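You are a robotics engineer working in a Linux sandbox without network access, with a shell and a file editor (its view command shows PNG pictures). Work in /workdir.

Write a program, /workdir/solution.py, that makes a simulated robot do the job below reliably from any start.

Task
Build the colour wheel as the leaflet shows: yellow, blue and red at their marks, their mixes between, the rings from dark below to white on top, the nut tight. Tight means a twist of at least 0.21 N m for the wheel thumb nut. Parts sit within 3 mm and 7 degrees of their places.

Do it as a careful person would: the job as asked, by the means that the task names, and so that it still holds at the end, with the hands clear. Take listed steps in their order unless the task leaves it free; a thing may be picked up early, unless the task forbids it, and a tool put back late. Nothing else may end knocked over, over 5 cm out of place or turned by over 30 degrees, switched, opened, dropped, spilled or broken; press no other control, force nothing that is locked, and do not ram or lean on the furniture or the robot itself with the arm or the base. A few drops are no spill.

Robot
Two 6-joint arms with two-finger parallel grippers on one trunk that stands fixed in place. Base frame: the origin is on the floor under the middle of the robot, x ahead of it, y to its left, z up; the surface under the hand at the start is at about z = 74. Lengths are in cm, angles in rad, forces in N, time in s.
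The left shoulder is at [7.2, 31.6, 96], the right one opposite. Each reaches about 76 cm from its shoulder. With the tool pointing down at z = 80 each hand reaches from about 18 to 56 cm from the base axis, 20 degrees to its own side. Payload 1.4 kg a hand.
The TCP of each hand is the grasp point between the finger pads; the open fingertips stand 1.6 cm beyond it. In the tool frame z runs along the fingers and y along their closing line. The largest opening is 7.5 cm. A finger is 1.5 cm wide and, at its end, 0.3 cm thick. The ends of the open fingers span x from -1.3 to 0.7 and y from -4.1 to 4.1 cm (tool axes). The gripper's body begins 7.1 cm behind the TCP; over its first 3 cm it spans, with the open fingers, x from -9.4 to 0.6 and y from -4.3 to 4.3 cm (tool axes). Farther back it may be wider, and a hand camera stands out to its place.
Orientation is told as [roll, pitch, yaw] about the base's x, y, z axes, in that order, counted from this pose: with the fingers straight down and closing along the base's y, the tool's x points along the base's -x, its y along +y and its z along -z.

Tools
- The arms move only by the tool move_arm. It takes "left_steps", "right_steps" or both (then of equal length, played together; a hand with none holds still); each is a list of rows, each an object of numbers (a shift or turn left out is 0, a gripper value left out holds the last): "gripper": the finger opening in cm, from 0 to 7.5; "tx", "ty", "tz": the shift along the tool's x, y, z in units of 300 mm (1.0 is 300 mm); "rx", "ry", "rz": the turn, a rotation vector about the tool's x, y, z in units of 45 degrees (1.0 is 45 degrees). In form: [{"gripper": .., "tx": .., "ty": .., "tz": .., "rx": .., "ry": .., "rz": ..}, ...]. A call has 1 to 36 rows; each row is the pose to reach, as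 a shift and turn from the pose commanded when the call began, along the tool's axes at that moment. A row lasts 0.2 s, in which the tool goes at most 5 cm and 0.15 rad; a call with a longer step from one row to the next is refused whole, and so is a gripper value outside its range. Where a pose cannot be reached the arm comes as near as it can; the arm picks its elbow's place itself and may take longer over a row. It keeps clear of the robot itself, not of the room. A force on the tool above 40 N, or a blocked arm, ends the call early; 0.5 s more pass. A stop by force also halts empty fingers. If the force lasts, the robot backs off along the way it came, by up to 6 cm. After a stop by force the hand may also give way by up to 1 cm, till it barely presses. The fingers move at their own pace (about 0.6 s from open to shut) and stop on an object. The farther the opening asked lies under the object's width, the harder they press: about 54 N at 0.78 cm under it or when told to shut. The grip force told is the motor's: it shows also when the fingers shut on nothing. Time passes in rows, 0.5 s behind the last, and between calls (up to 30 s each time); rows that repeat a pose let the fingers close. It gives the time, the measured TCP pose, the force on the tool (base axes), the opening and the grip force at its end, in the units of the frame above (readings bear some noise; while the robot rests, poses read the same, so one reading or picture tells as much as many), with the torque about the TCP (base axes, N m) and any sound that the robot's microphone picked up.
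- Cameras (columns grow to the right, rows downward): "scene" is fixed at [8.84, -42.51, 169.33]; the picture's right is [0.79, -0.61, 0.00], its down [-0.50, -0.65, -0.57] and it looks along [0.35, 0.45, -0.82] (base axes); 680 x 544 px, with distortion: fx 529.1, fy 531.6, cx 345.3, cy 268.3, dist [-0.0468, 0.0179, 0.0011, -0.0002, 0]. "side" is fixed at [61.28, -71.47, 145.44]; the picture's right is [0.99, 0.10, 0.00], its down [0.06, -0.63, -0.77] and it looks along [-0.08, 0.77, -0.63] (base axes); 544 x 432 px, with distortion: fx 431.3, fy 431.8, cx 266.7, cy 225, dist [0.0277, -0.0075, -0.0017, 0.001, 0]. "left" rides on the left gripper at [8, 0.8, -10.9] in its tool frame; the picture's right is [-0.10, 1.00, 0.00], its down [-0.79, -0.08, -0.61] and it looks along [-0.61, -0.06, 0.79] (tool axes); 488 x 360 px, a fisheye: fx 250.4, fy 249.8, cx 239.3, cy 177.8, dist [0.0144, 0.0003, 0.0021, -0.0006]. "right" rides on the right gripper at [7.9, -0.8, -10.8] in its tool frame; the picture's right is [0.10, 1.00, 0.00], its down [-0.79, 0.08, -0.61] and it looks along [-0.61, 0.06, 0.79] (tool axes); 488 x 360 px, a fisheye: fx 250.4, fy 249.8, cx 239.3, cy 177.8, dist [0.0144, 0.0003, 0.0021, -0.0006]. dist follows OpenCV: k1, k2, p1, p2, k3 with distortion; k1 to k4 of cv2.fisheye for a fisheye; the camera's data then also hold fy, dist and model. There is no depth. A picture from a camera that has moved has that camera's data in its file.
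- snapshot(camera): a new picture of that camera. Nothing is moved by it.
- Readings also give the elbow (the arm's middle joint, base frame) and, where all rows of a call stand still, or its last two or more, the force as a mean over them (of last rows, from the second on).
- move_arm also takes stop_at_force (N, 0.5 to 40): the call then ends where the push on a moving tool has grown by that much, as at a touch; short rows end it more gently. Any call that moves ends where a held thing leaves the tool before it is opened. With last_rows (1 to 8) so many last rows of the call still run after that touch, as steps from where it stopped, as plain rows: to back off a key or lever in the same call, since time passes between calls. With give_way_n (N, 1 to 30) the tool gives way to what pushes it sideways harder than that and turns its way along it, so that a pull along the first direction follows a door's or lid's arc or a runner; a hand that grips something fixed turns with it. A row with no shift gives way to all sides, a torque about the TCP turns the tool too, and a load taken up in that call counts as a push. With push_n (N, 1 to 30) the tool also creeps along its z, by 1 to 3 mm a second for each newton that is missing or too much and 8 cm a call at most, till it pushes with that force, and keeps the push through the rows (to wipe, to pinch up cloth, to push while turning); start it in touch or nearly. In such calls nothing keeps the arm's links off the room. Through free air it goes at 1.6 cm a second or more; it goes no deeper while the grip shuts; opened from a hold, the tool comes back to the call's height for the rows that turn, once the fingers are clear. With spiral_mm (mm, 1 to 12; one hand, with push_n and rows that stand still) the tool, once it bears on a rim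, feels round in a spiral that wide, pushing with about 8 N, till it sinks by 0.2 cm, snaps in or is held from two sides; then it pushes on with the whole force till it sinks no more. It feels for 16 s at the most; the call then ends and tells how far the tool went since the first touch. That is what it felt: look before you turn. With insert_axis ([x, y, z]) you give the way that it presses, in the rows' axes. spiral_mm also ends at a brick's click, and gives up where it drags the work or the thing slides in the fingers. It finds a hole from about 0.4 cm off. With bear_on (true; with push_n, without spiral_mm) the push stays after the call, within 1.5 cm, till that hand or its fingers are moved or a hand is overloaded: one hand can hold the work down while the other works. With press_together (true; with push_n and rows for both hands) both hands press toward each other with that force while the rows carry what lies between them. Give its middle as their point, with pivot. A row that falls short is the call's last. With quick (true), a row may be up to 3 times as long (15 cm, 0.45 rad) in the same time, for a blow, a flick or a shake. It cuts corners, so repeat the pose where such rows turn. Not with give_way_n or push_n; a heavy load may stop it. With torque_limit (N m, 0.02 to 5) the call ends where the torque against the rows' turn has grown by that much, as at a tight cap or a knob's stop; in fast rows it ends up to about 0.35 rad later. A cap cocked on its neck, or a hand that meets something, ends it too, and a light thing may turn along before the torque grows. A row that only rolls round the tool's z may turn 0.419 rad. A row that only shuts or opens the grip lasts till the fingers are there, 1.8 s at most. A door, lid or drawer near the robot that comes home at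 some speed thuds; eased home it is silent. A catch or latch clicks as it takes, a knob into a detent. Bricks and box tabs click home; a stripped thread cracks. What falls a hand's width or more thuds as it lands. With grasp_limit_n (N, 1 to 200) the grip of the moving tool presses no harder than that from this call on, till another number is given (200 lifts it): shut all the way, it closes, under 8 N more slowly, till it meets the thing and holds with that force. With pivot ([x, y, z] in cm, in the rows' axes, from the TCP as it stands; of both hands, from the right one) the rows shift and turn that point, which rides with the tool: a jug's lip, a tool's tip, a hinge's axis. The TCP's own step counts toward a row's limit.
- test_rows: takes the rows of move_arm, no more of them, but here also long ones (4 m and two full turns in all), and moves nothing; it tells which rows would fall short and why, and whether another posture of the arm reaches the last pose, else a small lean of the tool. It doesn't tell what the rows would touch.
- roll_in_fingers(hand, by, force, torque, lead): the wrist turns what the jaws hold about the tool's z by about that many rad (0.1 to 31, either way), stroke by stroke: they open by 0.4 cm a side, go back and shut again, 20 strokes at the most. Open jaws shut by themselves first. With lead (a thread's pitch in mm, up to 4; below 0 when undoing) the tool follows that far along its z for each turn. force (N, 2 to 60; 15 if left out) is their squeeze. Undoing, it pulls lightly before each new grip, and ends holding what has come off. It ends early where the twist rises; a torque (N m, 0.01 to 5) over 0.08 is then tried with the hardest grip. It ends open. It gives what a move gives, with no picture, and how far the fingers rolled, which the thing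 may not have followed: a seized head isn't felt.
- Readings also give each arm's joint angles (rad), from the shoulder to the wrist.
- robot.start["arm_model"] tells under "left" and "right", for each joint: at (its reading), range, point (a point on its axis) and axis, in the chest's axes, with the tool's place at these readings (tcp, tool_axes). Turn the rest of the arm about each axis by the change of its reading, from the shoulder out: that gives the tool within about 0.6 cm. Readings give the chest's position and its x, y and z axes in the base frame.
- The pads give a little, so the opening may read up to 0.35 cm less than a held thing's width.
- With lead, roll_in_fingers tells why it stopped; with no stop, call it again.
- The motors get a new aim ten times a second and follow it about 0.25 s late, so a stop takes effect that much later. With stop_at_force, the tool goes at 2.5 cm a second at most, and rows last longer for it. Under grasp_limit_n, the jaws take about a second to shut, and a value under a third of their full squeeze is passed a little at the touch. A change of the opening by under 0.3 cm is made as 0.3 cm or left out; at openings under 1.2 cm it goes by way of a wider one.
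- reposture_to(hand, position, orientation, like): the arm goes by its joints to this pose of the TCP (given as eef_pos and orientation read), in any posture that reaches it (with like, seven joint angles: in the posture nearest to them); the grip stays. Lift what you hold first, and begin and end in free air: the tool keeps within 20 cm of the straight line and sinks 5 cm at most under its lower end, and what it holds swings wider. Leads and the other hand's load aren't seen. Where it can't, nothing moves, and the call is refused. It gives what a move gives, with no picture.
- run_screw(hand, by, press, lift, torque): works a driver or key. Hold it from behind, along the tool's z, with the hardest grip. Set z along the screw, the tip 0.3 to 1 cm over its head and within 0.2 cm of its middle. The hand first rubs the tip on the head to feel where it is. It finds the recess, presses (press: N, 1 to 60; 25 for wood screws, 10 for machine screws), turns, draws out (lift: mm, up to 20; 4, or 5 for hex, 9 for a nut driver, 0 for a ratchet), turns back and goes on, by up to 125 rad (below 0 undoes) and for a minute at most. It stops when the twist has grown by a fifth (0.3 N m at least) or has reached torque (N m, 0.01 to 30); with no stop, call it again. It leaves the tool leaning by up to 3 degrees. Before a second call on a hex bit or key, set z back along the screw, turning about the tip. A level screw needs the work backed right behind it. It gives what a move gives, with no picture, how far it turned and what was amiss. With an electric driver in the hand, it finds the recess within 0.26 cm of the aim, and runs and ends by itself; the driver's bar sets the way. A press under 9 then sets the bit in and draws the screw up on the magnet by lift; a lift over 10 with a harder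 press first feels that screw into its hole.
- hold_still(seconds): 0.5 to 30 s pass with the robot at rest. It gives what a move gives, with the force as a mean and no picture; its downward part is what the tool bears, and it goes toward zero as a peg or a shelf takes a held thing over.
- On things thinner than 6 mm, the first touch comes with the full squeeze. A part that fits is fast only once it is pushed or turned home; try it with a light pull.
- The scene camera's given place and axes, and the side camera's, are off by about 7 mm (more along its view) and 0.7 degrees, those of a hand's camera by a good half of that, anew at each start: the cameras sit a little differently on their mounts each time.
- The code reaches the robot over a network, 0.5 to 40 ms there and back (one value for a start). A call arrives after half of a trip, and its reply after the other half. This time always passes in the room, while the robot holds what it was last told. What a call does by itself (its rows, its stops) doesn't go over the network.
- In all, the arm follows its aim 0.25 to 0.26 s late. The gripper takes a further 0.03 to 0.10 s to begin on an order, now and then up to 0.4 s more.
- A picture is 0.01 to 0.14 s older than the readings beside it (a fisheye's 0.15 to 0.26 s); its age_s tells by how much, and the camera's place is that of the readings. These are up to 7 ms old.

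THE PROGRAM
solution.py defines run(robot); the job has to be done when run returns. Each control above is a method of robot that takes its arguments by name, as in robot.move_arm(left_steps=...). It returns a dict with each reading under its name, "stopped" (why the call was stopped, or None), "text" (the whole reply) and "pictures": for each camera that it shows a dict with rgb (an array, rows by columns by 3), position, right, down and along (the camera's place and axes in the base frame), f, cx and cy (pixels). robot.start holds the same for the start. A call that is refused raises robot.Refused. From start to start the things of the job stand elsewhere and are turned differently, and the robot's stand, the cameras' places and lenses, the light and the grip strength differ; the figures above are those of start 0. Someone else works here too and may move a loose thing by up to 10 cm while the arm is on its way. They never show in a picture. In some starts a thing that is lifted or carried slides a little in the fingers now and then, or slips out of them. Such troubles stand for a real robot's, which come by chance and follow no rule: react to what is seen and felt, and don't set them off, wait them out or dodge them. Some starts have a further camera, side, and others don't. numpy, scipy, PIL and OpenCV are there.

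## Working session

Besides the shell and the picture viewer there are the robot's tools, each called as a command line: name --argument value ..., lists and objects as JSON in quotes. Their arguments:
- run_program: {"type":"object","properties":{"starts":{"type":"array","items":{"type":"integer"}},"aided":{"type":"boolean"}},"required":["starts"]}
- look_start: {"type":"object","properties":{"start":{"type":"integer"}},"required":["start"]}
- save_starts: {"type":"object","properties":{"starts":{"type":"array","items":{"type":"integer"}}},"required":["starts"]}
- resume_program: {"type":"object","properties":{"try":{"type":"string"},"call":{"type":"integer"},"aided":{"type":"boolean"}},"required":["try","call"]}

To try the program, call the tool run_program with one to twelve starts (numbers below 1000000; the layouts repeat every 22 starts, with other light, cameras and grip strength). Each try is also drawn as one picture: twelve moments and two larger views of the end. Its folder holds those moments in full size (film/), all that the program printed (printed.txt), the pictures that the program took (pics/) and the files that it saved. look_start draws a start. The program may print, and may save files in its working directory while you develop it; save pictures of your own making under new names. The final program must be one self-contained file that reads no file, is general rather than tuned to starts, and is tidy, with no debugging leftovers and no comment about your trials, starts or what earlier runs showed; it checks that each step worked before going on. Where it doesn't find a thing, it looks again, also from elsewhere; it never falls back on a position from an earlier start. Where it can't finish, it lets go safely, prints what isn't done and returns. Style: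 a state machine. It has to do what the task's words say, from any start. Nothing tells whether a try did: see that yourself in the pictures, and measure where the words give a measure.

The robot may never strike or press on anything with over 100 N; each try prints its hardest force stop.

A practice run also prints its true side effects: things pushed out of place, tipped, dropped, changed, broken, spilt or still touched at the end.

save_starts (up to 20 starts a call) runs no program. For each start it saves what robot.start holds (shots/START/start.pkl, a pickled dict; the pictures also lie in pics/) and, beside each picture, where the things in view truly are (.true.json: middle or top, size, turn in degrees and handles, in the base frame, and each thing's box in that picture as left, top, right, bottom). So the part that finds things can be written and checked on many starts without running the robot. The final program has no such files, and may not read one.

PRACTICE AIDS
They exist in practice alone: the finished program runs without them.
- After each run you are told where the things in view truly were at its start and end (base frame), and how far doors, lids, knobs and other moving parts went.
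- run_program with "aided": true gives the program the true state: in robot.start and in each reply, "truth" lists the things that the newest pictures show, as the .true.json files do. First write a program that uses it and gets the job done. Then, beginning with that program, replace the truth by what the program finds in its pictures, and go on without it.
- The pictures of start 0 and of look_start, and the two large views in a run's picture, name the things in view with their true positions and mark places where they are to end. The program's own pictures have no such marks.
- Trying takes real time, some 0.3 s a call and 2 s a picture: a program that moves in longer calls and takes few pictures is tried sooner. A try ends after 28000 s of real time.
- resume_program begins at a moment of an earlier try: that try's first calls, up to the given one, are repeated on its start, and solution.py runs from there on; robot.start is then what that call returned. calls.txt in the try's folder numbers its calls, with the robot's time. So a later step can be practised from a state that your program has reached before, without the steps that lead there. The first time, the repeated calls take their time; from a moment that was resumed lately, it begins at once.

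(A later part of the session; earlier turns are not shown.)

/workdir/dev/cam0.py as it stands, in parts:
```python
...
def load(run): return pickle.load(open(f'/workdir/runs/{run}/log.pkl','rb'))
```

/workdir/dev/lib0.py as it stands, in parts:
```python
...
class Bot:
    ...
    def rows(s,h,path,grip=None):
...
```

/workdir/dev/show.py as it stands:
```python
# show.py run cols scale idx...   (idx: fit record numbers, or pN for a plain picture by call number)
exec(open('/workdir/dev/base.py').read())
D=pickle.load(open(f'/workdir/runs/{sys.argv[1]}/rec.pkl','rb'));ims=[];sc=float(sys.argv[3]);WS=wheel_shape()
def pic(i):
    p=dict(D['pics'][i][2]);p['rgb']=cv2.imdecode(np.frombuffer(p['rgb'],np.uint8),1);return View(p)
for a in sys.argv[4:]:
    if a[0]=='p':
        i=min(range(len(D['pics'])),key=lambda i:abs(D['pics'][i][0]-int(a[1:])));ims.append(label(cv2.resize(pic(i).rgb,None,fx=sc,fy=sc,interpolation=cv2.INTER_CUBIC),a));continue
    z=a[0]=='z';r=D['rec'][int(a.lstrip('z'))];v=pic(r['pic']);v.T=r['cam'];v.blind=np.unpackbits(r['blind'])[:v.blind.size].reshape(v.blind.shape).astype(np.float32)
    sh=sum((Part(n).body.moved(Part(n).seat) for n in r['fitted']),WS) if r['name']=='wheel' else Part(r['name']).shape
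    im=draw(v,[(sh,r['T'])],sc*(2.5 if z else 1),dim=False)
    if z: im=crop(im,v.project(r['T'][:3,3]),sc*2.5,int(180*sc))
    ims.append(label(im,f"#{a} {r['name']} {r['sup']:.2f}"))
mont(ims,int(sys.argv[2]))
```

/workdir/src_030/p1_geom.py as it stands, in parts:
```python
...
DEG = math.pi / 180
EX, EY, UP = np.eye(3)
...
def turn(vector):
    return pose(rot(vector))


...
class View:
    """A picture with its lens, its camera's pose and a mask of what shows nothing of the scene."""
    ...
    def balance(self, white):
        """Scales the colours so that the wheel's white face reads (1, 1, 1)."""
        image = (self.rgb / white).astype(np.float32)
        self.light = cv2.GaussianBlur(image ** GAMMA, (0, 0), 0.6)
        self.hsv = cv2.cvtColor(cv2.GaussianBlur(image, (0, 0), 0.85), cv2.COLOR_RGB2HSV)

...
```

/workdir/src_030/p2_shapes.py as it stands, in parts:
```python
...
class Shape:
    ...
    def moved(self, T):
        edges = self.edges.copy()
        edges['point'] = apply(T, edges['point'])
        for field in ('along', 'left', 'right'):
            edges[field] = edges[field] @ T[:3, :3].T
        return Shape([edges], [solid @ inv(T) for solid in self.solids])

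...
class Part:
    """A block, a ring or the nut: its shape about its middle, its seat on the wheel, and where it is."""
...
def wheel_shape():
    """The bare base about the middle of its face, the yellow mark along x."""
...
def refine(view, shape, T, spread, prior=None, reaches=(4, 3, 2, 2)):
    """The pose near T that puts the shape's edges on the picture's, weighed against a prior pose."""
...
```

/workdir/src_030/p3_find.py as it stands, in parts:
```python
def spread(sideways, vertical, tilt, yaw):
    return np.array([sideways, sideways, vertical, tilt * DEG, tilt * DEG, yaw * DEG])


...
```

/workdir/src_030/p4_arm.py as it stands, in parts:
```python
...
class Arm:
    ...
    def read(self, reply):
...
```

```bash
cd /workdir && sed -n 1160,1345p runs/030_start15/log.txt | cut -c1-150
```

```text
  c783 grip (0,) op3.04 49.8
  c784 r n3 at [45.58 -5.87 86.9 ] miss [-0.48 -0.85 -0.52 -0.26  2.63  0.27] F [-0. -0. -1.] op3.02 tw0.08
  c785 r n3 at [45.3  -5.8  86.87] miss [-0.71 -0.8  -0.56 -0.35  3.01  0.7 ] F [-0. -0. -1.] op3.02 tw0.10
  c786 r n3 at [45.03 -5.64 86.9 ] miss [-0.93 -0.69 -0.53 -0.04  3.41  0.86] F [-0. -0. -1.] op3.02 tw0.07
  c787 r n3 at [44.82 -5.3  86.86] miss [-1.1  -0.41 -0.57  0.59  3.81  1.12] F [-0. -0. -1.] op3.02 tw0.09
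  c788 r n3 at [44.72 -4.9  86.93] miss [-1.19 -0.07 -0.5   1.45  4.07  1.34] F [-0. -0. -1.] op3.02 tw0.08
  c789 r n3 at [44.78 -4.5  86.9 ] miss [-1.14  0.27 -0.53  2.3   4.1   1.31] F [-0. -0. -1.] op3.02 tw0.07
  c790 r n3 at [44.88 -4.21 86.91] miss [-1.05  0.52 -0.51  2.62  3.58  1.39] F [-0. -0. -1.] op3.02 tw0.10
  c791 r n1 at [44.91 -4.24 86.92] miss [ 0.03 -0.03  0.    0.16  0.09 -0.15] op3.02 tw0.01
  c792 grip (4.7,) op4.73 0.7
   #264 nut 0.72/37 [ 0.01 -0.   -0.06  0.4   1.13 -0.03] 
  c794 r n24 at [47.89 -2.84 87.52] miss [ 1.75  2.2   0.16  7.83 -1.81  0.33] op4.73 tw-0.22
  c795 grip (0,) op0.00 35.0
S recover nut c795 t1983 a2 
  c796 r n1 at [46.91 -2.92 87.49] miss [ 0.1   0.16  0.03  0.45 -0.2   0.06] op0.00 tw-0.02
  c797 grip (1.5,) op1.51 0.1
  c798 r n7 at [48.07 -3.61 90.84] miss [ 0.54 -0.79 -0.71 -0.66  0.17 -0.96] op1.51 tw0.02
S choose nut c798 t1989 a2 
S inspect nut c798 t1989 a3 
  c799 r n15 at [44.96 -7.17 96.69] miss [-0.08 -1.66 -1.54 -2.3   2.65 -0.77] op7.48 tw0.06
   #265 nut 0.88/44 [-0.31  0.31  0.21 -2.37  1.92 -0.51] 
   #266 wheel 0.63/404 [ 0.14 -0.2   0.04 -0.04 -0.06 -0.02] 
S take_nut nut c800 t1994 a3 
  c801 r n15 at [46.54 -5.74 90.74] miss [ 0.72 -1.01 -0.64 -0.11 -0.08 -0.32] op4.67 tw-0.01
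   #267 nut 0.82/41 [ 0.08  0.07 -0.07 -2.7  -1.08 -1.21] 
  c803 r n11 at [46.55 -5.87 86.9 ] miss [ 0.67 -1.28 -0.61 -0.78  0.24 -0.78] op4.67 tw0.02
  c804 r n12 at [46.09 -5.09 87.42] miss [ 0.81 -1.11 -0.69 -0.53 -0.13 -0.68] op4.67 tw0.00
S run_nut nut c804 t2007 a3 
  c805 r n3 at [46.85 -6.18 87.38] miss [ 0.95 -1.53 -0.13 -0.35 -0.31 -1.44] op4.67 tw-0.03
  c806 grip (0,) op2.93 50.3
  c807 r n3 at [45.43 -6.1  87.33] miss [-0.41 -1.45 -0.17 -1.3   2.32 -0.45] F [-0. -0. -1.] op2.87 tw0.08
  c808 r n3 at [45.07 -6.   87.33] miss [-0.71 -1.38 -0.17 -1.21  3.09  0.19] F [-0. -0. -1.] op2.87 tw0.12
  c809 r n3 at [44.68 -5.74 87.35] miss [-1.06 -1.16 -0.15 -0.58  3.69  0.53] F [-0. -0. -1.] op2.84 tw0.10
  c810 r n3 at [44.42 -5.46 87.34] miss [-1.28 -0.94 -0.17 -0.03  4.37  0.92] F [-0. -0. -1.] op2.84 tw0.08
  c811 r n3 at [44.3  -4.97 87.34] miss [-1.4  -0.51 -0.16  1.02  4.63  1.  ] F [-0. -0. -1.] op2.84 tw0.08
  c812 r n3 at [44.28 -4.44 87.34] miss [-1.42 -0.05 -0.16  1.76  4.31  1.46] F [-0. -0. -1.] op2.81 tw0.07
  c813 r n3 at [44.51 -4.12 87.39] miss [-1.2   0.23 -0.11  2.18  3.67  1.5 ] F [-0. -0. -1.] op2.81 tw0.08
  c814 r n1 at [44.49 -4.07 87.42] miss [-0.02  0.05  0.02  0.18  0.06 -0.09] op2.81 tw-0.03
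  c815 grip (4.7,) op4.70 0.0
   #268 nut 0.77/37 [ 0.14 -0.37 -0.12  0.84  1.21 -0.03] 
  c817 r n24 at [46.81 -6.29 86.83] miss [ 0.76 -1.26 -0.55 -0.15  0.48 -0.68] op4.70 tw-0.01
  c818 grip (0,) op3.02 50.1
  c819 r n3 at [45.45 -6.18 86.8 ] miss [-0.53 -1.16 -0.58 -0.48  2.63  0.46] F [-0. -0. -1.] op3.02 tw0.09
  c820 r n3 at [45.06 -6.08 86.8 ] miss [-0.86 -1.09 -0.58 -0.65  3.33  0.44] F [-0. -0. -1.] op3.02 tw0.09
  c821 r n3 at [44.76 -5.82 86.84] miss [-1.11 -0.87 -0.55 -0.21  3.91  0.76] F [-0. -0. -1.] op3.02 tw0.10
  c822 r n3 at [44.46 -5.38 86.87] miss [-1.38 -0.49 -0.51  0.73  4.4   0.97] F [-0. -0. -1.] op3.02 tw0.08
  c823 r n3 at [44.37 -4.9  86.89] miss [-1.46 -0.08 -0.49  1.71  4.84  1.39] F [-0. -0. -1.] op3.02 tw0.05
  c824 r n3 at [44.47 -4.39 86.86] miss [-1.37  0.38 -0.52  2.61  4.68  1.39] F [-0. -0. -1.] op2.99 tw0.03
  c825 r n3 at [44.64 -4.14 86.88] miss [-1.21  0.58 -0.5   3.02  3.84  1.28] F [-0. -0. -1.] op2.99 tw0.04
  c826 r n1 at [44.63 -4.07 86.88] miss [-0.02  0.07 -0.01  0.22  0.09  0.02] op2.99 tw-0.01
  c827 grip (4.7,) op4.70 0.1
   #269 nut 0.70/36 [ 0.13  0.02 -0.03  0.53  0.87 -0.04] 
  c829 r n24 at [46.82 -6.12 86.65] miss [ 0.64 -1.11 -0.7   0.17  0.89 -0.55] op4.70 tw0.01
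  c830 grip (0,) op3.10 49.4
  c831 r n3 at [45.59 -6.13 86.69] miss [-0.51 -1.13 -0.65 -0.79  2.95  0.44] F [-0. -0. -1.] op3.10 tw0.09
  c832 r n3 at [45.24 -6.04 86.72] miss [-0.81 -1.07 -0.63 -0.57  3.43  0.42] F [-0. -0. -1.] op3.07 tw0.09
  c833 r n3 at [44.93 -5.73 86.75] miss [-1.07 -0.81 -0.6   0.12  3.86  0.65] F [-0. -0. -1.] op3.07 tw0.11
  c834 r n3 at [44.66 -5.32 86.74] miss [-1.31 -0.45 -0.61  0.9   4.33  1.01] F [-0. -0. -1.] op3.07 tw0.13
  c835 r n3 at [44.57 -4.93 86.71] miss [-1.39 -0.13 -0.64  1.76  4.81  1.17] F [-0. -0. -1.] op3.07 tw0.08
  c836 r n3 at [44.65 -4.54 86.71] miss [-1.32  0.2  -0.64  2.33  4.86  1.07] F [-0. -0. -1.] op3.07 tw0.07
  c837 r n3 at [44.77 -4.18 86.74] miss [-1.21  0.53 -0.61  2.68  4.06  1.36] F [-0. -0. -1.] op3.07 tw0.07
  c838 r n1 at [44.79 -4.11 86.74] miss [ 0.02  0.07  0.    0.21 -0.02  0.02] op3.07 tw0.01
  c839 grip (4.7,) op4.67 0.1
   #270 nut 0.73/39 [ 0.03 -0.   -0.04  0.33  1.2  -0.04] 
  c841 r n24 at [48.41 -2.9  87.61] miss [ 2.21  2.11  0.3   8.05 -2.64  0.08] op4.67 tw-0.21
  c842 grip (0,) op0.00 36.5
S recover nut c842 t2082 a3 
  c843 r n1 at [48.21 -5.65 87.25] miss [ 0.33 -0.59 -0.1  -0.35 -0.08 -0.69] op0.00 tw-0.02
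  c844 grip (1.5,) op1.48 0.1
  c845 r n7 at [49.13 -6.1  90.57] miss [ 0.36 -0.38 -0.63 -0.2   0.09 -0.6 ] op1.51 tw0.04
S choose nut c845 t2088 a3 
S inspect nut c845 t2088 a4 
  c846 r n15 at [46.01 -6.54 96.98] miss [ 0.9  -1.05 -1.19 -0.6   0.42 -0.57] op7.51 tw0.03
   #271 nut 0.88/42 [-0.3   0.28  0.18 -1.79  2.45 -0.62] 
   #272 wheel 0.64/382 [ 0.09  0.    0.09  0.16 -0.07 -0.05] 
S take_nut nut c847 t2093 a4 
  c848 r n15 at [46.63 -5.68 90.83] miss [ 0.72 -0.95 -0.47  0.01 -0.23 -0.45] op4.70 tw-0.01
   #273 nut 0.75/40 [ 0.02  0.06 -0.14 -2.86 -0.74 -0.94] 
  c850 r n11 at [46.6  -5.83 86.82] miss [ 0.7  -1.22 -0.55 -0.4   0.22 -0.77] op4.70 tw0.01
  c851 r n12 at [46.11 -5.19 86.95] miss [ 0.81 -1.18 -0.97 -0.4   0.12 -0.77] op4.70 tw0.01
S run_nut nut c851 t2106 a4 
  c852 r n3 at [46.88 -6.18 86.7 ] miss [ 0.96 -1.51 -0.66 -0.32  0.21 -1.11] op4.70 tw-0.03
  c853 grip (0,) op3.04 49.8
  c854 r n3 at [45.51 -5.99 86.72] miss [-0.34 -1.32 -0.63 -0.79  2.44 -0.05] F [-0. -0. -1.] op3.04 tw0.08
  c855 r n3 at [45.19 -5.89 86.76] miss [-0.61 -1.25 -0.59 -0.79  2.98  0.17] F [-0. -0. -1.] op3.04 tw0.10
  c856 r n3 at [44.83 -5.68 86.7 ] miss [-0.91 -1.08 -0.65 -0.43  3.91  0.44] F [-0. -0. -1.] op3.04 tw0.15
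  c857 r n3 at [44.62 -5.35 86.71] miss [-1.1  -0.81 -0.65  0.49  4.37  0.65] F [-0. -0. -1.] op3.02 tw0.06
  c858 r n3 at [44.56 -4.96 86.76] miss [-1.14 -0.48 -0.6   1.3   4.51  0.84] F [-0. -0. -1.] op3.02 tw0.07
  c859 r n3 at [44.67 -4.54 86.73] miss [-1.04 -0.12 -0.63  1.58  3.95  0.92] F [-0. -0. -1.] op3.02 tw0.06
  c860 r n3 at [44.72 -4.23 86.71] miss [-1.    0.14 -0.65  1.88  3.74  1.32] F [-0. -0. -1.] op3.02 tw0.10
  c861 r n1 at [44.74 -4.14 86.71] miss [ 0.01  0.09  0.    0.28  0.   -0.09] op3.02 tw0.02
  c862 grip (4.7,) op4.73 0.3
   #274 nut 0.74/40 [ 0.23 -0.36 -0.04  0.59  1.35 -0.04] 
  c864 r n24 at [46.96 -6.18 86.75] miss [ 0.81 -1.15 -0.57  0.06  0.22 -0.93] op4.73 tw0.00
  c865 grip (0,) op3.02 49.5
  c866 r n3 at [45.59 -6.06 86.77] miss [-0.49 -1.04 -0.55 -0.78  2.68  0.32] F [-0. -0. -1.] op3.02 tw0.10
  c867 r n3 at [45.27 -6.01 86.69] miss [-0.75 -1.01 -0.63 -0.81  3.27  0.48] F [-0. -0. -1.] op3.02 tw0.11
  c868 r n3 at [44.97 -5.77 86.77] miss [-1.01 -0.81 -0.55 -0.43  3.88  0.96] F [-0. -0. -1.] op3.02 tw0.07
  c869 r n3 at [44.73 -5.41 86.72] miss [-1.22 -0.52 -0.6   0.44  4.36  0.86] F [-0. -0. -1.] op3.02 tw0.11
  c870 r n3 at [44.62 -4.98 86.7 ] miss [-1.31 -0.15 -0.62  1.44  4.31  1.32] F [-0. -0. -1.] op3.02 tw0.05
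  c871 r n3 at [44.74 -4.53 86.77] miss [-1.2   0.24 -0.55  2.29  4.07  1.45] F [-0. -0. -1.] op2.99 tw0.08
  c872 r n3 at [44.82 -4.19 86.74] miss [-1.14  0.54 -0.58  2.75  3.71  1.43] F [-0. -0. -1.] op2.99 tw0.05
  c873 r n1 at [44.82 -4.22 86.68] miss [ 0.   -0.02 -0.06  0.05  0.36 -0.15] op2.99 tw0.05
  c874 grip (4.7,) op4.70 0.1
   #275 nut 0.76/41 [ 0.06  0.01 -0.09  0.7   1.35 -0.05] 
  c876 r n24 at [47.78 -3.11 87.42] miss [ 1.57  1.9   0.19  7.32 -1.25 -0.31] op4.70 tw-0.19
  c877 grip (0,) op0.00 37.6
S recover nut c877 t2159 a4 
  c878 r n1 at [46.82 -3.   87.38] miss [ 0.24 -0.01  0.04  0.61 -0.   -0.32] op0.00 tw-0.04
  c879 grip (1.5,) op1.51 0.2
  c880 r n7 at [47.85 -3.67 90.77] miss [ 0.54 -0.72 -0.63 -0.54  0.45 -0.85] op1.51 tw0.01
S choose nut c880 t2165 a4 
S inspect nut c880 t2165 a5 
  c881 r n15 at [45.93 -6.51 96.9 ] miss [ 0.81 -1.01 -1.19 -0.66  0.38 -0.64] op7.45 tw0.06
   #276 nut 0.87/46 [-0.3   0.23  0.17 -2.98  1.85 -0.46] 
   #277 wheel 0.62/364 [ 0.02 -0.06  0.01  0.09  0.01  0.17] 
S take_nut nut c882 t2170 a5 
  c883 r n15 at [46.74 -5.99 90.62] miss [ 0.82 -1.2  -0.57 -0.42  0.21 -0.94] op4.64 tw-0.02
   #278 nut 0.74/41 [ 0.08  0.08 -0.18 -2.68 -0.34 -0.84] 
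  c885 r n11 at [46.63 -5.83 86.83] miss [ 0.65 -1.19 -0.39 -0.6   0.57 -0.81] op4.67 tw0.03
  c886 r n12 at [46.36 -5.   87.21] miss [ 0.97 -0.96 -0.41 -0.05 -0.34 -0.73] op4.64 tw0.09
S run_nut nut c886 t2183 a5 
  c887 r n3 at [46.93 -5.82 87.12] miss [ 0.93 -1.12 -0.09  0.29 -0.19 -0.94] op4.67 tw-0.02
  c888 grip (0,) op3.10 50.6
  c889 r n3 at [45.7  -5.69 87.08] miss [-0.23 -0.99 -0.13 -0.15  1.81  0.2 ] F [-0. -0. -1.] op3.10 tw0.11
  c890 r n3 at [45.48 -5.71 87.05] miss [-0.38 -1.04 -0.16 -0.54  2.24  0.28] F [-0. -0. -1.] op3.07 tw0.08
  c891 r n3 at [45.25 -5.48 87.08] miss [-0.57 -0.84 -0.14 -0.1   2.45  0.44] F [-0. -0. -1.] op3.07 tw0.05
  c892 r n3 at [45.08 -5.25 87.07] miss [-0.7  -0.68 -0.14  0.34  2.69  0.71] F [-0. -0. -1.] op3.07 tw0.05
  c893 r n3 at [45.02 -4.92 87.06] miss [-0.75 -0.41 -0.15  1.03  3.01  1.16] F [-0. -0. -1.] op3.07 tw0.05
  c894 r n3 at [45.08 -4.58 87.05] miss [-0.71 -0.13 -0.17  1.68  3.04  0.8 ] F [-0. -0. -1.] op3.07 tw0.05
  c895 r n3 at [45.17 -4.35 87.07] miss [-0.63  0.05 -0.14  2.    2.83  0.99] F [-0. -0. -1.] op3.07 tw0.07
  c896 r n1 at [45.18 -4.41 87.04] miss [ 0.01 -0.06 -0.03  0.01  0.2  -0.1 ] op3.07 tw-0.02
  c897 grip (4.7,) op4.67 0.1
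   #279 nut 0.66/37 [ 0.12 -0.32  0.01  0.38  1.37 -0.02] 
  c899 r n24 at [48.1  -3.12 87.68] miss [ 1.99  1.91  0.45  7.72 -2.28 -0.1 ] op4.67 tw-0.16
  c900 grip (0,) op0.00 38.5
S recover nut c900 t2210 a5 
  c901 r n1 at [47.09 -3.2  87.48] miss [ 0.11  0.13 -0.    0.35 -0.25  0.04] op0.00 tw-0.01
  c902 grip (1.5,) op1.51 0.1
  c903 r n7 at [48.13 -3.67 91.27] miss [ 0.4  -0.52 -0.31 -0.21  0.09 -0.79] op1.51 tw0.01
S choose nut c903 t2216 a5 
S inspect nut c903 t2216 a6 
  RESYNC right
  c905 r n15 at [44.86 -5.44 98.12] miss [-0.16  0.07  0.03  0.19  0.36 -0.23] op7.45 tw0.00
   #280 nut 0.84/40 [-0.29  0.13  0.1  -3.26  2.89 -1.02] 
   #281 wheel 0.61/373 [-0.13 -0.12  0.    0.03  0.35 -0.46] 
S take_nut nut c906 t2221 a6 
  c907 r n15 at [45.85 -4.76 92.1 ] miss [ 0.02  0.15  0.98  0.55 -0.65 -0.69] op4.64 tw-0.04
   #282 nut 0.87/43 [ 0.16  0.08  0.01 -1.65  0.49 -0.94] 
  c909 r n11 at [45.96 -4.68 87.85] miss [-0.04  0.1   0.51  0.26 -0.49 -0.16] op4.64 tw0.04
  c910 r n12 at [46.06 -4.81 87.46] miss [ 0.02  0.07  0.64  0.31 -0.49 -0.27] op4.64 tw0.01
S run_nut nut c910 t2235 a6 
  c911 r n3 at [45.81 -4.87 87.21] miss [-0.18 -0.05 -0.12 -0.01  0.88 -0.63] op4.64 tw-0.05
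  c912 grip (0,) op3.10 50.4
  c913 r n3 at [45.88 -4.77 87.33] miss [-0.05  0.05  0.    0.    0.36  0.39] F [-0. -0. -1.] op3.10 tw0.15
  c914 r n3 at [45.84 -4.81 87.3 ] miss [-0.02 -0.02 -0.03  0.15  0.06  0.87] F [-0. -0. -1.] op3.10 tw0.18
  c915 r n3 at [45.74 -4.72 87.32] miss [-0.07  0.03 -0.01 -0.07  0.09  2.91] F [-0. -0. -1.] op3.10 tw0.53
  c916 r n3 at [45.73 -4.74 87.27] miss [-0.08  0.   -0.06 -0.12  0.11  2.98] F [-0. -0. -1.] op3.10 tw0.51
  c917 r n1 at [45.74 -4.7  87.25] miss [ 0.01  0.04 -0.03  0.13 -0.    0.03] op3.10 tw0.10
  c918 grip (4.7,) op4.70 0.1
   #283 nut 0.74/38 [-0.01  0.11 -0.08 -0.96  1.36 -0.02] 
   #284 wheel 0.64/395 [0.04 0.1  0.07 0.26 0.08 0.41] 
S recover nut c919 t2248 a6 
  c920 r n1 at [45.72 -4.68 87.25] miss [0. 0. 0. 0. 0. 0.] op4.70 tw-0.01
  c921 grip (6.2,) op6.18 0.0
  c922 r n7 at [45.74 -4.66 91.84] miss [ 0.01  0.01  0.51 -0.05 -0.16 -0.04] op6.18 tw0.04
S choose nut c922 t2254 a6 
S return_wheel None c922 t2254 a1 
  c923 r n12 at [45.29 -4.57 88.28] miss [-0.17  0.29  0.25  0.07  0.23  0.18] op7.48 tw0.02
   #285 wheel 0.60/336 [-0.1   0.04  0.11  0.08  0.18  0.4 ] 
  c925 r n11 at [45.3  -4.73 81.46] miss [-0.07  0.1   0.31  0.04  0.11 -0.34] op7.48 tw0.05
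  c926 grip (0,) op4.29 49.5
  c927 r n13 at [50.07 -5.03 81.63] miss [-3.71 -0.9   0.48 -4.32  7.26  0.28] F [5.98 0.5  5.25] op4.32 tw-0.22
  c928 r n10 at [51.75 -4.7  81.7 ] miss [-4.02 -1.47  0.56 -5.19  7.92  1.09] F [5.98 0.5  5.25] op4.29 tw-0.02
  c929 r n10 at [54.39 -4.31 81.66] miss [-3.38 -1.65  0.51 -4.76  7.12  0.84] F [5.98 0.5  5.25] op4.29 tw-0.07
  c930 r n3 at [54.07 -4.19 81.53] miss [-0.32  0.12 -0.13 -0.13  0.67 -0.  ] op4.26 tw-0.02
  c931 grip (7.5,) op7.48 0.0
  c932 r n12 at [54.21 -4.21 89.52] miss [ 0.   -0.09 -0.1  -0.08  0.28 -0.01] op7.48 tw0.03
   #286 wheel 0.61/321 [-0.19 -0.16  0.1   0.23  0.03 -5.96] 
S choose None c933 t2281 a1 
S withdraw None c933 t2281 a2 
  c934 r n25 at [ 22.94 -50.73 100.39] miss [-0.06  0.27  0.39 -0.26 -0.2   0.13] op7.48 tw0.03
END {'calls': 934, 'pics': 205, 't': 2287.8, 'states': 243, 'last': 204, 'inner': 0, 'ho': 586}
```

```bash
cd /workdir && grep -n " r n\|REPLY\|RESYNC" runs/030_start15/log.txt | awk -F'c' '{print}' | sed -n '/c48[0-9] r/,/c580/p' | cut -c1-140 | head -50; echo; for s in 8 10; do grep -n "REPLY\|RESYNC" runs/030_start$s/log.txt | cut -c1-160; done; cat dev/base.py
```

```text
784:  c488 r n15 at [ 50.43 -42.13  88.14] miss [-0.11  0.28 -0.18  0.84  0.07 -0.04] op7.51 tw0.03
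789:  c490 r n5 at [ 51.3  -42.62  81.09] miss [-0.06  0.02 -0.08 -0.2   0.3  -0.08] op6.21 tw-0.01
791:  c492 r n11 at [ 51.07 -42.49  77.15] miss [-0.25  0.08 -0.29 -0.13  0.44  0.2 ] op6.21 tw-0.05
792:  c493 r n12 at [ 51.54 -42.65  77.68] miss [-0.03  0.01 -0.04 -0.11 -0.07  0.27] op6.21 tw-0.06
794:  c495 r n6 at [ 51.29 -42.55  80.1 ] miss [-0.26  0.07 -0.58  0.2   0.69 -0.  ] op4.26 tw-0.03
798:  c497 r n18 at [45.72 -4.28 91.91] miss [ 0.25 -0.   -0.12 -0.05 -0.19 -0.18] op4.26 tw0.05
799:  c498 r n11 at [45.38 -4.25 89.57] miss [-0.09  0.03  0.04 -0.23 -0.03 -0.12] op4.26 tw0.05
803:  c500 r n11 at [45.07 -4.36 88.78] miss [-0.25  0.08  0.45 -0.48  0.13 -0.12] op4.26 tw0.05
805:  c501 r n5 at [45.19 -4.35 87.39] miss [-0.12  0.09 -0.94 -0.66  0.58 -0.29] F [-0.  -0.  -2.5] op4.26 tw0.00
807:  c502 r n12 at [45.26 -4.35 82.67] miss [ 0.07 -0.   -0.    0.18 -0.16  0.01] op4.26 tw0.01
808:  c503 r n1 at [45.3  -4.32 82.68] miss [ 0.05  0.03  0.01  0.07 -0.11  0.  ] op4.26 tw-0.02
810:  c505 r n6 at [45.11 -4.5  84.94] miss [-0.1  -0.26 -0.65 -0.52  0.47 -0.08] op5.77 tw0.00
816:  c507 r n28 at [ 22.77 -51.07 100.08] miss [-0.23 -0.07  0.08 -0.08 -0.3  -0.08] op7.45 tw-0.02
829:  REPLY move_arm stopped in row 11 (left hand): the held thing left the tool; the commanded pose is now the measured one []
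837:  RESYNC left
921:  c569 r n23 at [44.87 -5.51 95.16] miss [ 0.61 -0.6  -1.25 -0.01  0.81 -0.39] op7.45 tw0.00
926:  c571 r n14 at [ 51.65 -34.13  88.1 ] miss [ 0.42 -1.38 -0.06 -1.05 -0.32 -0.97] op7.45 tw0.04
930:  c573 r n5 at [ 52.62 -34.11  80.4 ] miss [ 0.47 -0.74 -0.74 -0.86  0.28 -0.  ] op4.96 tw-0.02
932:  c575 r n11 at [ 52.79 -34.05  76.84] miss [ 0.66 -0.97 -0.51 -0.63 -0.2  -0.58] op4.96 tw0.00
933:  c576 r n12 at [ 52.06 -33.8   77.35] miss [ 0.53 -1.32 -0.51 -1.08  0.17 -0.41] op4.96 tw0.07
935:  c578 r n6 at [ 52.14 -34.17  79.  ] miss [ 0.15 -0.38 -1.23 -0.04  1.35 -0.33] op3.04 tw0.00
939:  c580 r n22 at [46.03 -5.94 89.63] miss [ 0.44 -1.13 -1.88 -1.32  1.54 -0.28] op3.04 tw-0.03

2:  RESYNC left
4:  RESYNC right
92:  REPLY move_arm stopped in row 9 (right hand): the held thing left the tool; the commanded pose is now the measured one []
100:  RESYNC right
308:  RESYNC left
401:  REPLY move_arm None ["right hand out of reach, approached as far as the arm can: row 36 (row 36: the arm would meet the robot's body; short by 0.4 cm and 
409:  RESYNC right
2:  RESYNC left
4:  RESYNC right
140:  REPLY move_arm stopped in row 8 (left hand): the held thing left the tool; the commanded pose is now the measured one []
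148:  RESYNC left
361:  RESYNC right
import glob
for f in sorted(glob.glob('/workdir/src/p[0-9]*.py')): exec(compile(open(f).read(),f,'exec'))
import pickle,json,time,sys
from PIL import Image
np.set_printoptions(precision=2,suppress=True,linewidth=170)
def readT(r,h): return pose(Rotation.from_euler('xyz',r[h+'_orientation']).as_matrix()@TOOL_DOWN,r[h+'_eef_pos'])
def loadlog(run): return pickle.load(open(f'/workdir/runs/{run}/log.pkl','rb'))
def truth(n): return {t['name'].split()[0]:t for t in json.load(open(f'/workdir/shots/{n}/pics/000_scene.true.json'))['things']}
def draw(v,items,sc=2,box=None,dim=True):
    im=cv2.resize(v.rgb,None,fx=sc,fy=sc,interpolation=cv2.INTER_CUBIC)
    if dim: im[cv2.resize(v.blind,None,fx=sc,fy=sc)>0]//=2
    for sh,T in items:
        e=sh.seen(apply(inv(T),v.eye))
        for u,k in zip(v.project(apply(T,e['point'])),e['kind']):
            cv2.circle(im,tuple(((u+.5)*sc-.5).round().astype(int).tolist()),1,[(0,255,0),(255,0,255),(0,255,255),(255,0,0),(0,0,255)][k],-1)
    return im
def mont(ims,cols,out='/workdir/v/a.png'):
    h=max(i.shape[0] for i in ims);w=max(i.shape[1] for i in ims);W=np.zeros((h*((len(ims)+cols-1)//cols),w*cols,3),np.uint8)
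    for k,i in enumerate(ims): W[h*(k//cols):h*(k//cols)+i.shape[0],w*(k%cols):w*(k%cols)+i.shape[1]]=i
    Image.fromarray(W).save(out)
def crop(im,uv,sc,half=110):
    p=cv2.copyMakeBorder(im,600,600,600,600,cv2.BORDER_CONSTANT);x,y=(np.clip(uv*sc,-300,np.array(im.shape[1::-1])+300)+600).astype(int);return p[y-half:y+half,x-half:x+half].copy()
def label(im,t): cv2.putText(im,t,(2,13),0,.45,(255,255,255),3);cv2.putText(im,t,(2,13),0,.45,(0,0,0),1);return im
```

```bash
cd /workdir && cat > dev/t60.py <<'E'
# supports of the wheel turned by k*30 deg at recorded sightings
exec(open('/workdir/dev/base.py').read())
WS=wheel_shape()
for run in sys.argv[1:]:
    D=pickle.load(open(f'/workdir/runs/{run}/rec.pkl','rb'));rows=[]
    for r in D['rec']:
        if r['name']!='wheel': continue
        p=dict(D['pics'][r['pic']][2]);p['rgb']=cv2.imdecode(np.frombuffer(p['rgb'],np.uint8),1);v=View(p)
        if r['white'] is not None: v.balance(r['white'])
        v.T=r['cam'];v.blind=np.unpackbits(r['blind'])[:v.blind.size].reshape(v.blind.shape).astype(np.float32)
        sh=sum((Part(n).body.moved(Part(n).seat) for n in r['fitted']),WS)
        s=[refine(v,sh,r['T']@turn(UP*k*30*DEG),spread(.5,.5,1.5,1.5),reaches=(3,2)).support for k in (0,-1,1,-2,2,4,-4)]
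        rows.append((r['i'],len(r['fitted']),s))
    print(run)
    for i,n,s in rows:
        if (i>=21 and n==0) or max(s[1:])>s[0]-0.08: print('  ',i,n,np.array(s))
    print('   least margin with blocks',min([s[0]-max(s[1:]) for i,n,s in rows if n]+[9]),' calibration',min([s[0]-max(s[1:]) for i,n,s in rows if i<22]))
E
python dev/t60.py 030_start7 030_start9 030_start8 030_start10 022_start3 022_start27
```

```text
030_start7
   0 0 [0.86 0.67 0.69 0.74 0.74 0.81 0.81]
   1 0 [0.85 0.62 0.63 0.69 0.69 0.78 0.77]
   3 0 [0.94 0.66 0.65 0.77 0.77 0.89 0.89]
   4 0 [0.81 0.6  0.63 0.68 0.68 0.73 0.73]
   5 0 [0.87 0.65 0.64 0.72 0.72 0.8  0.8 ]
   6 0 [0.91 0.67 0.66 0.74 0.74 0.86 0.86]
   7 0 [0.89 0.66 0.67 0.72 0.72 0.81 0.81]
   8 0 [0.92 0.69 0.66 0.77 0.77 0.86 0.86]
   9 0 [0.88 0.63 0.65 0.73 0.73 0.82 0.82]
   10 0 [0.82 0.65 0.62 0.73 0.73 0.76 0.76]
   11 0 [0.91 0.7  0.66 0.79 0.79 0.88 0.88]
   13 0 [0.95 0.65 0.66 0.77 0.77 0.91 0.91]
   15 0 [0.86 0.63 0.65 0.7  0.71 0.81 0.81]
   18 0 [0.91 0.65 0.69 0.79 0.79 0.84 0.84]
   19 0 [0.83 0.61 0.63 0.68 0.68 0.78 0.78]
   20 0 [0.93 0.67 0.69 0.75 0.75 0.86 0.86]
   21 0 [0.92 0.66 0.66 0.8  0.8  0.83 0.83]
   22 0 [0.91 0.68 0.69 0.75 0.75 0.82 0.82]
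   23 0 [0.68 0.91 0.78 0.69 0.69 0.68 0.68]
   29 0 [0.72 0.88 0.74 0.69 0.68 0.72 0.72]
   31 0 [0.58 0.76 0.63 0.58 0.58 0.58 0.58]
   38 1 [0.69 0.76 0.63 0.57 0.53 0.59 0.6 ]
   40 1 [0.57 0.65 0.5  0.45 0.43 0.49 0.48]
   least margin with blocks -0.07721131817903715  calibration 0.031996506272062075
030_start9
   1 0 [0.88 0.63 0.66 0.73 0.73 0.83 0.83]
   3 0 [0.91 0.64 0.63 0.73 0.73 0.87 0.87]
   4 0 [0.89 0.63 0.64 0.74 0.74 0.84 0.85]
   6 0 [0.91 0.68 0.7  0.76 0.76 0.84 0.84]
   7 0 [0.92 0.69 0.66 0.77 0.77 0.85 0.85]
   10 0 [0.82 0.65 0.62 0.72 0.72 0.74 0.74]
   11 0 [0.8  0.63 0.6  0.67 0.67 0.73 0.73]
   12 0 [0.73 0.57 0.57 0.61 0.61 0.67 0.67]
   13 0 [0.75 0.58 0.6  0.65 0.65 0.68 0.68]
   14 0 [0.72 0.54 0.57 0.63 0.63 0.64 0.64]
   17 0 [0.73 0.55 0.58 0.61 0.61 0.67 0.67]
   21 0 [0.72 0.58 0.59 0.64 0.64 0.63 0.63]
   22 0 [0.92 0.72 0.68 0.75 0.75 0.82 0.82]
   23 0 [0.66 0.75 0.9  0.67 0.67 0.66 0.66]
   28 0 [0.65 0.77 0.94 0.67 0.67 0.65 0.65]
   30 0 [0.57 0.65 0.85 0.58 0.58 0.57 0.57]
   36 1 [0.65 0.57 0.71 0.54 0.5  0.57 0.59]
   38 1 [0.55 0.51 0.66 0.45 0.44 0.48 0.48]
   43 2 [0.71 0.48 0.65 0.38 0.51 0.54 0.51]
   45 2 [0.56 0.4  0.56 0.33 0.4  0.45 0.43]
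   least margin with blocks -0.10668079852704404  calibration 0.04287989723365593
030_start8
   0 0 [0.79 0.61 0.61 0.69 0.69 0.71 0.71]
   1 0 [0.87 0.7  0.71 0.77 0.77 0.8  0.8 ]
   2 0 [0.95 0.65 0.67 0.75 0.75 0.89 0.89]
   4 0 [0.87 0.69 0.63 0.71 0.71 0.81 0.81]
   6 0 [0.79 0.65 0.63 0.64 0.64 0.75 0.75]
   7 0 [0.81 0.59 0.65 0.67 0.67 0.73 0.73]
   8 0 [0.86 0.68 0.68 0.7  0.7  0.82 0.82]
   9 0 [0.89 0.69 0.68 0.74 0.74 0.85 0.85]
   11 0 [0.82 0.66 0.62 0.72 0.72 0.75 0.75]
   14 0 [0.89 0.67 0.71 0.7  0.7  0.81 0.81]
   15 0 [0.75 0.58 0.6  0.66 0.66 0.68 0.68]
   16 0 [0.86 0.63 0.66 0.7  0.7  0.82 0.82]
   21 0 [0.91 0.65 0.66 0.73 0.73 0.87 0.87]
   22 0 [0.87 0.71 0.67 0.74 0.74 0.8  0.8 ]
   23 0 [0.86 0.66 0.66 0.73 0.73 0.79 0.79]
   33 0 [0.82 0.7  0.65 0.77 0.77 0.8  0.8 ]
   35 0 [0.67 0.55 0.56 0.62 0.61 0.62 0.62]
   42 1 [0.74 0.51 0.52 0.6  0.55 0.65 0.68]
   least margin with blocks 0.06256906406711615  calibration 0.03971935222106371
030_start10
   0 0 [0.81 0.6  0.59 0.67 0.67 0.74 0.74]
   1 0 [0.71 0.59 0.59 0.61 0.61 0.67 0.67]
   2 0 [0.76 0.61 0.59 0.67 0.67 0.72 0.72]
   3 0 [0.76 0.62 0.6  0.7  0.7  0.67 0.67]
   4 0 [0.81 0.6  0.62 0.69 0.69 0.74 0.74]
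   6 0 [0.74 0.59 0.63 0.68 0.68 0.66 0.66]
   7 0 [0.74 0.57 0.58 0.61 0.61 0.67 0.67]
   8 0 [0.84 0.67 0.64 0.7  0.7  0.8  0.8 ]
   9 0 [0.79 0.63 0.61 0.64 0.64 0.74 0.73]
   10 0 [0.85 0.65 0.64 0.74 0.74 0.78 0.78]
   11 0 [0.83 0.61 0.61 0.68 0.68 0.76 0.76]
   13 0 [0.8  0.63 0.65 0.67 0.67 0.75 0.75]
   15 0 [0.91 0.64 0.69 0.78 0.78 0.84 0.84]
   17 0 [0.9  0.63 0.68 0.75 0.75 0.82 0.82]
   19 0 [0.82 0.64 0.61 0.68 0.68 0.75 0.75]
   21 0 [0.95 0.66 0.66 0.77 0.77 0.88 0.88]
   22 0 [0.9  0.68 0.69 0.75 0.74 0.81 0.81]
   23 0 [0.87 0.68 0.67 0.75 0.75 0.8  0.8 ]
   32 0 [0.83 0.66 0.64 0.75 0.75 0.8  0.8 ]
   34 0 [0.71 0.56 0.55 0.66 0.66 0.68 0.68]
   least margin with blocks 0.08983754395549759  calibration 0.035746826254617003
022_start3
   0 0 [0.88 0.66 0.68 0.74 0.74 0.8  0.8 ]
   3 0 [0.92 0.64 0.66 0.74 0.74 0.84 0.84]
   6 0 [0.85 0.62 0.61 0.69 0.69 0.77 0.77]
   8 0 [0.93 0.67 0.64 0.77 0.77 0.88 0.88]
   9 0 [0.86 0.67 0.65 0.72 0.72 0.79 0.79]
   11 0 [0.89 0.69 0.66 0.75 0.75 0.83 0.82]
   15 0 [0.92 0.67 0.67 0.75 0.75 0.85 0.85]
   20 0 [0.95 0.65 0.64 0.76 0.76 0.89 0.89]
   21 0 [0.91 0.67 0.68 0.78 0.78 0.82 0.82]
   22 0 [0.92 0.71 0.68 0.75 0.75 0.82 0.82]
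   23 0 [0.67 0.76 0.92 0.68 0.68 0.67 0.67]
   24 0 [0.92 0.67 0.68 0.76 0.76 0.83 0.83]
   29 0 [0.85 0.7  0.65 0.8  0.8  0.82 0.82]
   31 0 [0.72 0.57 0.57 0.63 0.63 0.68 0.67]
   least margin with blocks 0.11160693317597159  calibration 0.051452463367632206
022_start27
   0 0 [0.84 0.65 0.67 0.68 0.68 0.78 0.78]
   2 0 [0.79 0.6  0.58 0.66 0.66 0.73 0.73]
   7 0 [0.87 0.67 0.65 0.71 0.71 0.79 0.79]
   8 0 [0.78 0.6  0.6  0.65 0.65 0.72 0.72]
   10 0 [0.92 0.68 0.66 0.77 0.77 0.84 0.84]
   12 0 [0.84 0.61 0.65 0.7  0.7  0.76 0.76]
   14 0 [0.93 0.68 0.69 0.72 0.72 0.85 0.85]
   15 0 [0.85 0.65 0.67 0.68 0.68 0.78 0.78]
   21 0 [0.92 0.65 0.66 0.8  0.8  0.82 0.82]
   22 0 [0.88 0.7  0.66 0.72 0.72 0.78 0.78]
   23 0 [0.66 0.74 0.88 0.67 0.67 0.66 0.66]
   28 0 [0.59 0.66 0.74 0.61 0.61 0.59 0.59]
   30 0 [0.52 0.53 0.62 0.52 0.52 0.52 0.52]
   44 1 [0.67 0.59 0.74 0.55 0.5  0.58 0.6 ]
   46 1 [0.56 0.51 0.66 0.46 0.43 0.48 0.49]
   least margin with blocks -0.09671464705574528  calibration 0.0562085492455936
```

```bash
cd /workdir && awk '/S inspect vermilion/{f=1} f{print} /S fit_block vermilion/{exit}' runs/030_start10/log.txt | cut -c1-170; python dev/show.py 030_start10 3 1 p418 p421 p428 p431 p436 p440
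```

```text
S inspect vermilion c415 t1126 a1 
  c417 l n42 at [64.76 49.49 86.9 ] miss [-0.22  0.02 -0.91 -0.22  0.96 -0.08] op7.51 tw-0.02
   #148 vermilion 0.96/65 [-0.26  0.07 -0.19 -0.23 -0.24 -3.34] tilt15
S decide vermilion c418 t1136 a1 
S drag vermilion c418 t1136 a1 
   DRAG [69.39 47.66 75.41] tilt15 plan 10.3 ('left', 'lean46', 'roll-2', 'room2.3', array([-6.28,  1.68,  0.  ]))
  c419 l n21 at [69.31 47.63 82.8 ] miss [ 0.13 -0.03  0.36  0.16 -0.52  0.3 ] op0.00 tw0.04
   #149 vermilion 0.95/67 [ 0.1   0.09  0.1  -1.05  0.54  0.28] 
  c421 l n11 at [69.3  47.94 78.94] miss [-0.01  0.14  0.21 -0.16 -0.03  0.23] op0.00 tw0.02
  c422 l n5 at [69.28 47.69 77.67] miss [-0.03 -0.11 -0.17 -0.09 -0.16 -0.37] F [-0. -0. -2.] op0.00 tw0.02
  c423 l n19 at [62.33 49.29 75.81] miss [-0.7  -0.19 -2.02 -0.28  1.69  0.18] F [-0.97  0.26 -3.  ] op0.00 tw0.00
  c424 l n9 at [62.21 49.26 80.05] miss [-0.11 -0.03 -0.76 -0.16  0.47 -0.  ] op0.00 tw0.00
S choose vermilion c424 t1158 a1 
S inspect vermilion c424 t1158 a2 
  c425 l n21 at [64.77 49.47 87.02] miss [-0.04 -0.15 -0.76 -0.51  0.76  0.14] op7.48 tw0.03
   #150 vermilion 0.27/18 [  -1.09    1.48   -0.58   -9.19  -23.3  -172.25] tilt0
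   #151 vermilion 0.26/18 [  -1.02    1.57   -0.59   -9.12  -23.29 -172.13] tilt0
   #152 vermilion 0.24/17 [  -1.39    1.03    0.02  -24.19  -42.57 -166.65] 
   #153 vermilion 1.00/44 [ -2.45   1.41   0.52 -42.91 -75.36  16.79] tilt89
S decide vermilion c426 t1164 a2 
S drag vermilion c426 t1164 a2 
   DRAG [67.04 49.17 75.98] tilt89 plan None ('left', 'lean40', 'roll35', 'room1.3', array([-4.26,  2.98, -0.  ]))
  c427 l n30 at [68.99 46.96 82.47] miss [ 0.11  0.02  0.42  0.12 -0.14  0.26] op0.00 tw0.01
   #154 vermilion 0.97/60 [-0.08  0.09  0.02  0.13 -0.1   0.78] 
  c429 l n11 at [68.93 47.03 78.76] miss [ 0.11 -0.03  0.5   0.15 -0.24 -0.13] op0.00 tw0.02
  c430 l n11 at [68.62 47.11 77.72] miss [-0.09  0.03 -0.04  0.06  0.22  0.15] op0.00 tw0.05
  c431 l n15 at [64.46 49.9  77.05] miss [ 0.09 -0.2  -0.67 -0.13  0.38 -0.4 ] op0.00 tw0.05
  c432 l n9 at [64.21 49.78 80.97] miss [-0.24 -0.12 -1.07 -0.18  0.67 -0.06] op0.00 tw0.02
S choose vermilion c432 t1191 a2 
S inspect vermilion c432 t1191 a3 
  c433 l n16 at [60.07 45.83 85.64] miss [-0.04 -0.16 -0.74  0.    0.84 -0.08] op7.51 tw0.05
   #155 vermilion 0.97/68 [  -1.13    1.33   -1.05 -100.14   74.86  123.54] tilt0
S decide vermilion c434 t1196 a3 
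S pick vermilion c434 t1196 a3 left cost2.3 lean40 finalTrue op5.7 directTrue at[63.69 52.08 74.9 ] tilt0
  c435 l n27 at [63.77 51.83 80.42] miss [ 0.41  0.14  0.42  0.32 -1.    0.21] op5.71 tw0.00
   #156 vermilion 0.95/66 [-0.27  0.    0.    1.11 -0.26 -0.04] 
  c437 l n11 at [63.11 51.69 76.47] miss [ 0.01 -0.    0.27  0.33  0.17 -0.09] op5.71 tw0.04
  c438 l n3 at [63.1  51.73 76.26] miss [ 0.01  0.04  0.33  0.15  0.02 -0.19] op5.71 tw0.00
  c439 grip (0, 200) op3.80 56.8
  c440 l n6 at [62.73 51.63 78.13] miss [-0.42 -0.12 -1.15 -0.38  1.29 -0.  ] op3.80 tw0.00
   #157 vermilion 0.93/42 [-0.19  0.01  0.01 -0.04 -0.24  0.18] 
S carry vermilion c441 t1213 a3 
S fit_block vermilion c441 t1213 a3 
```

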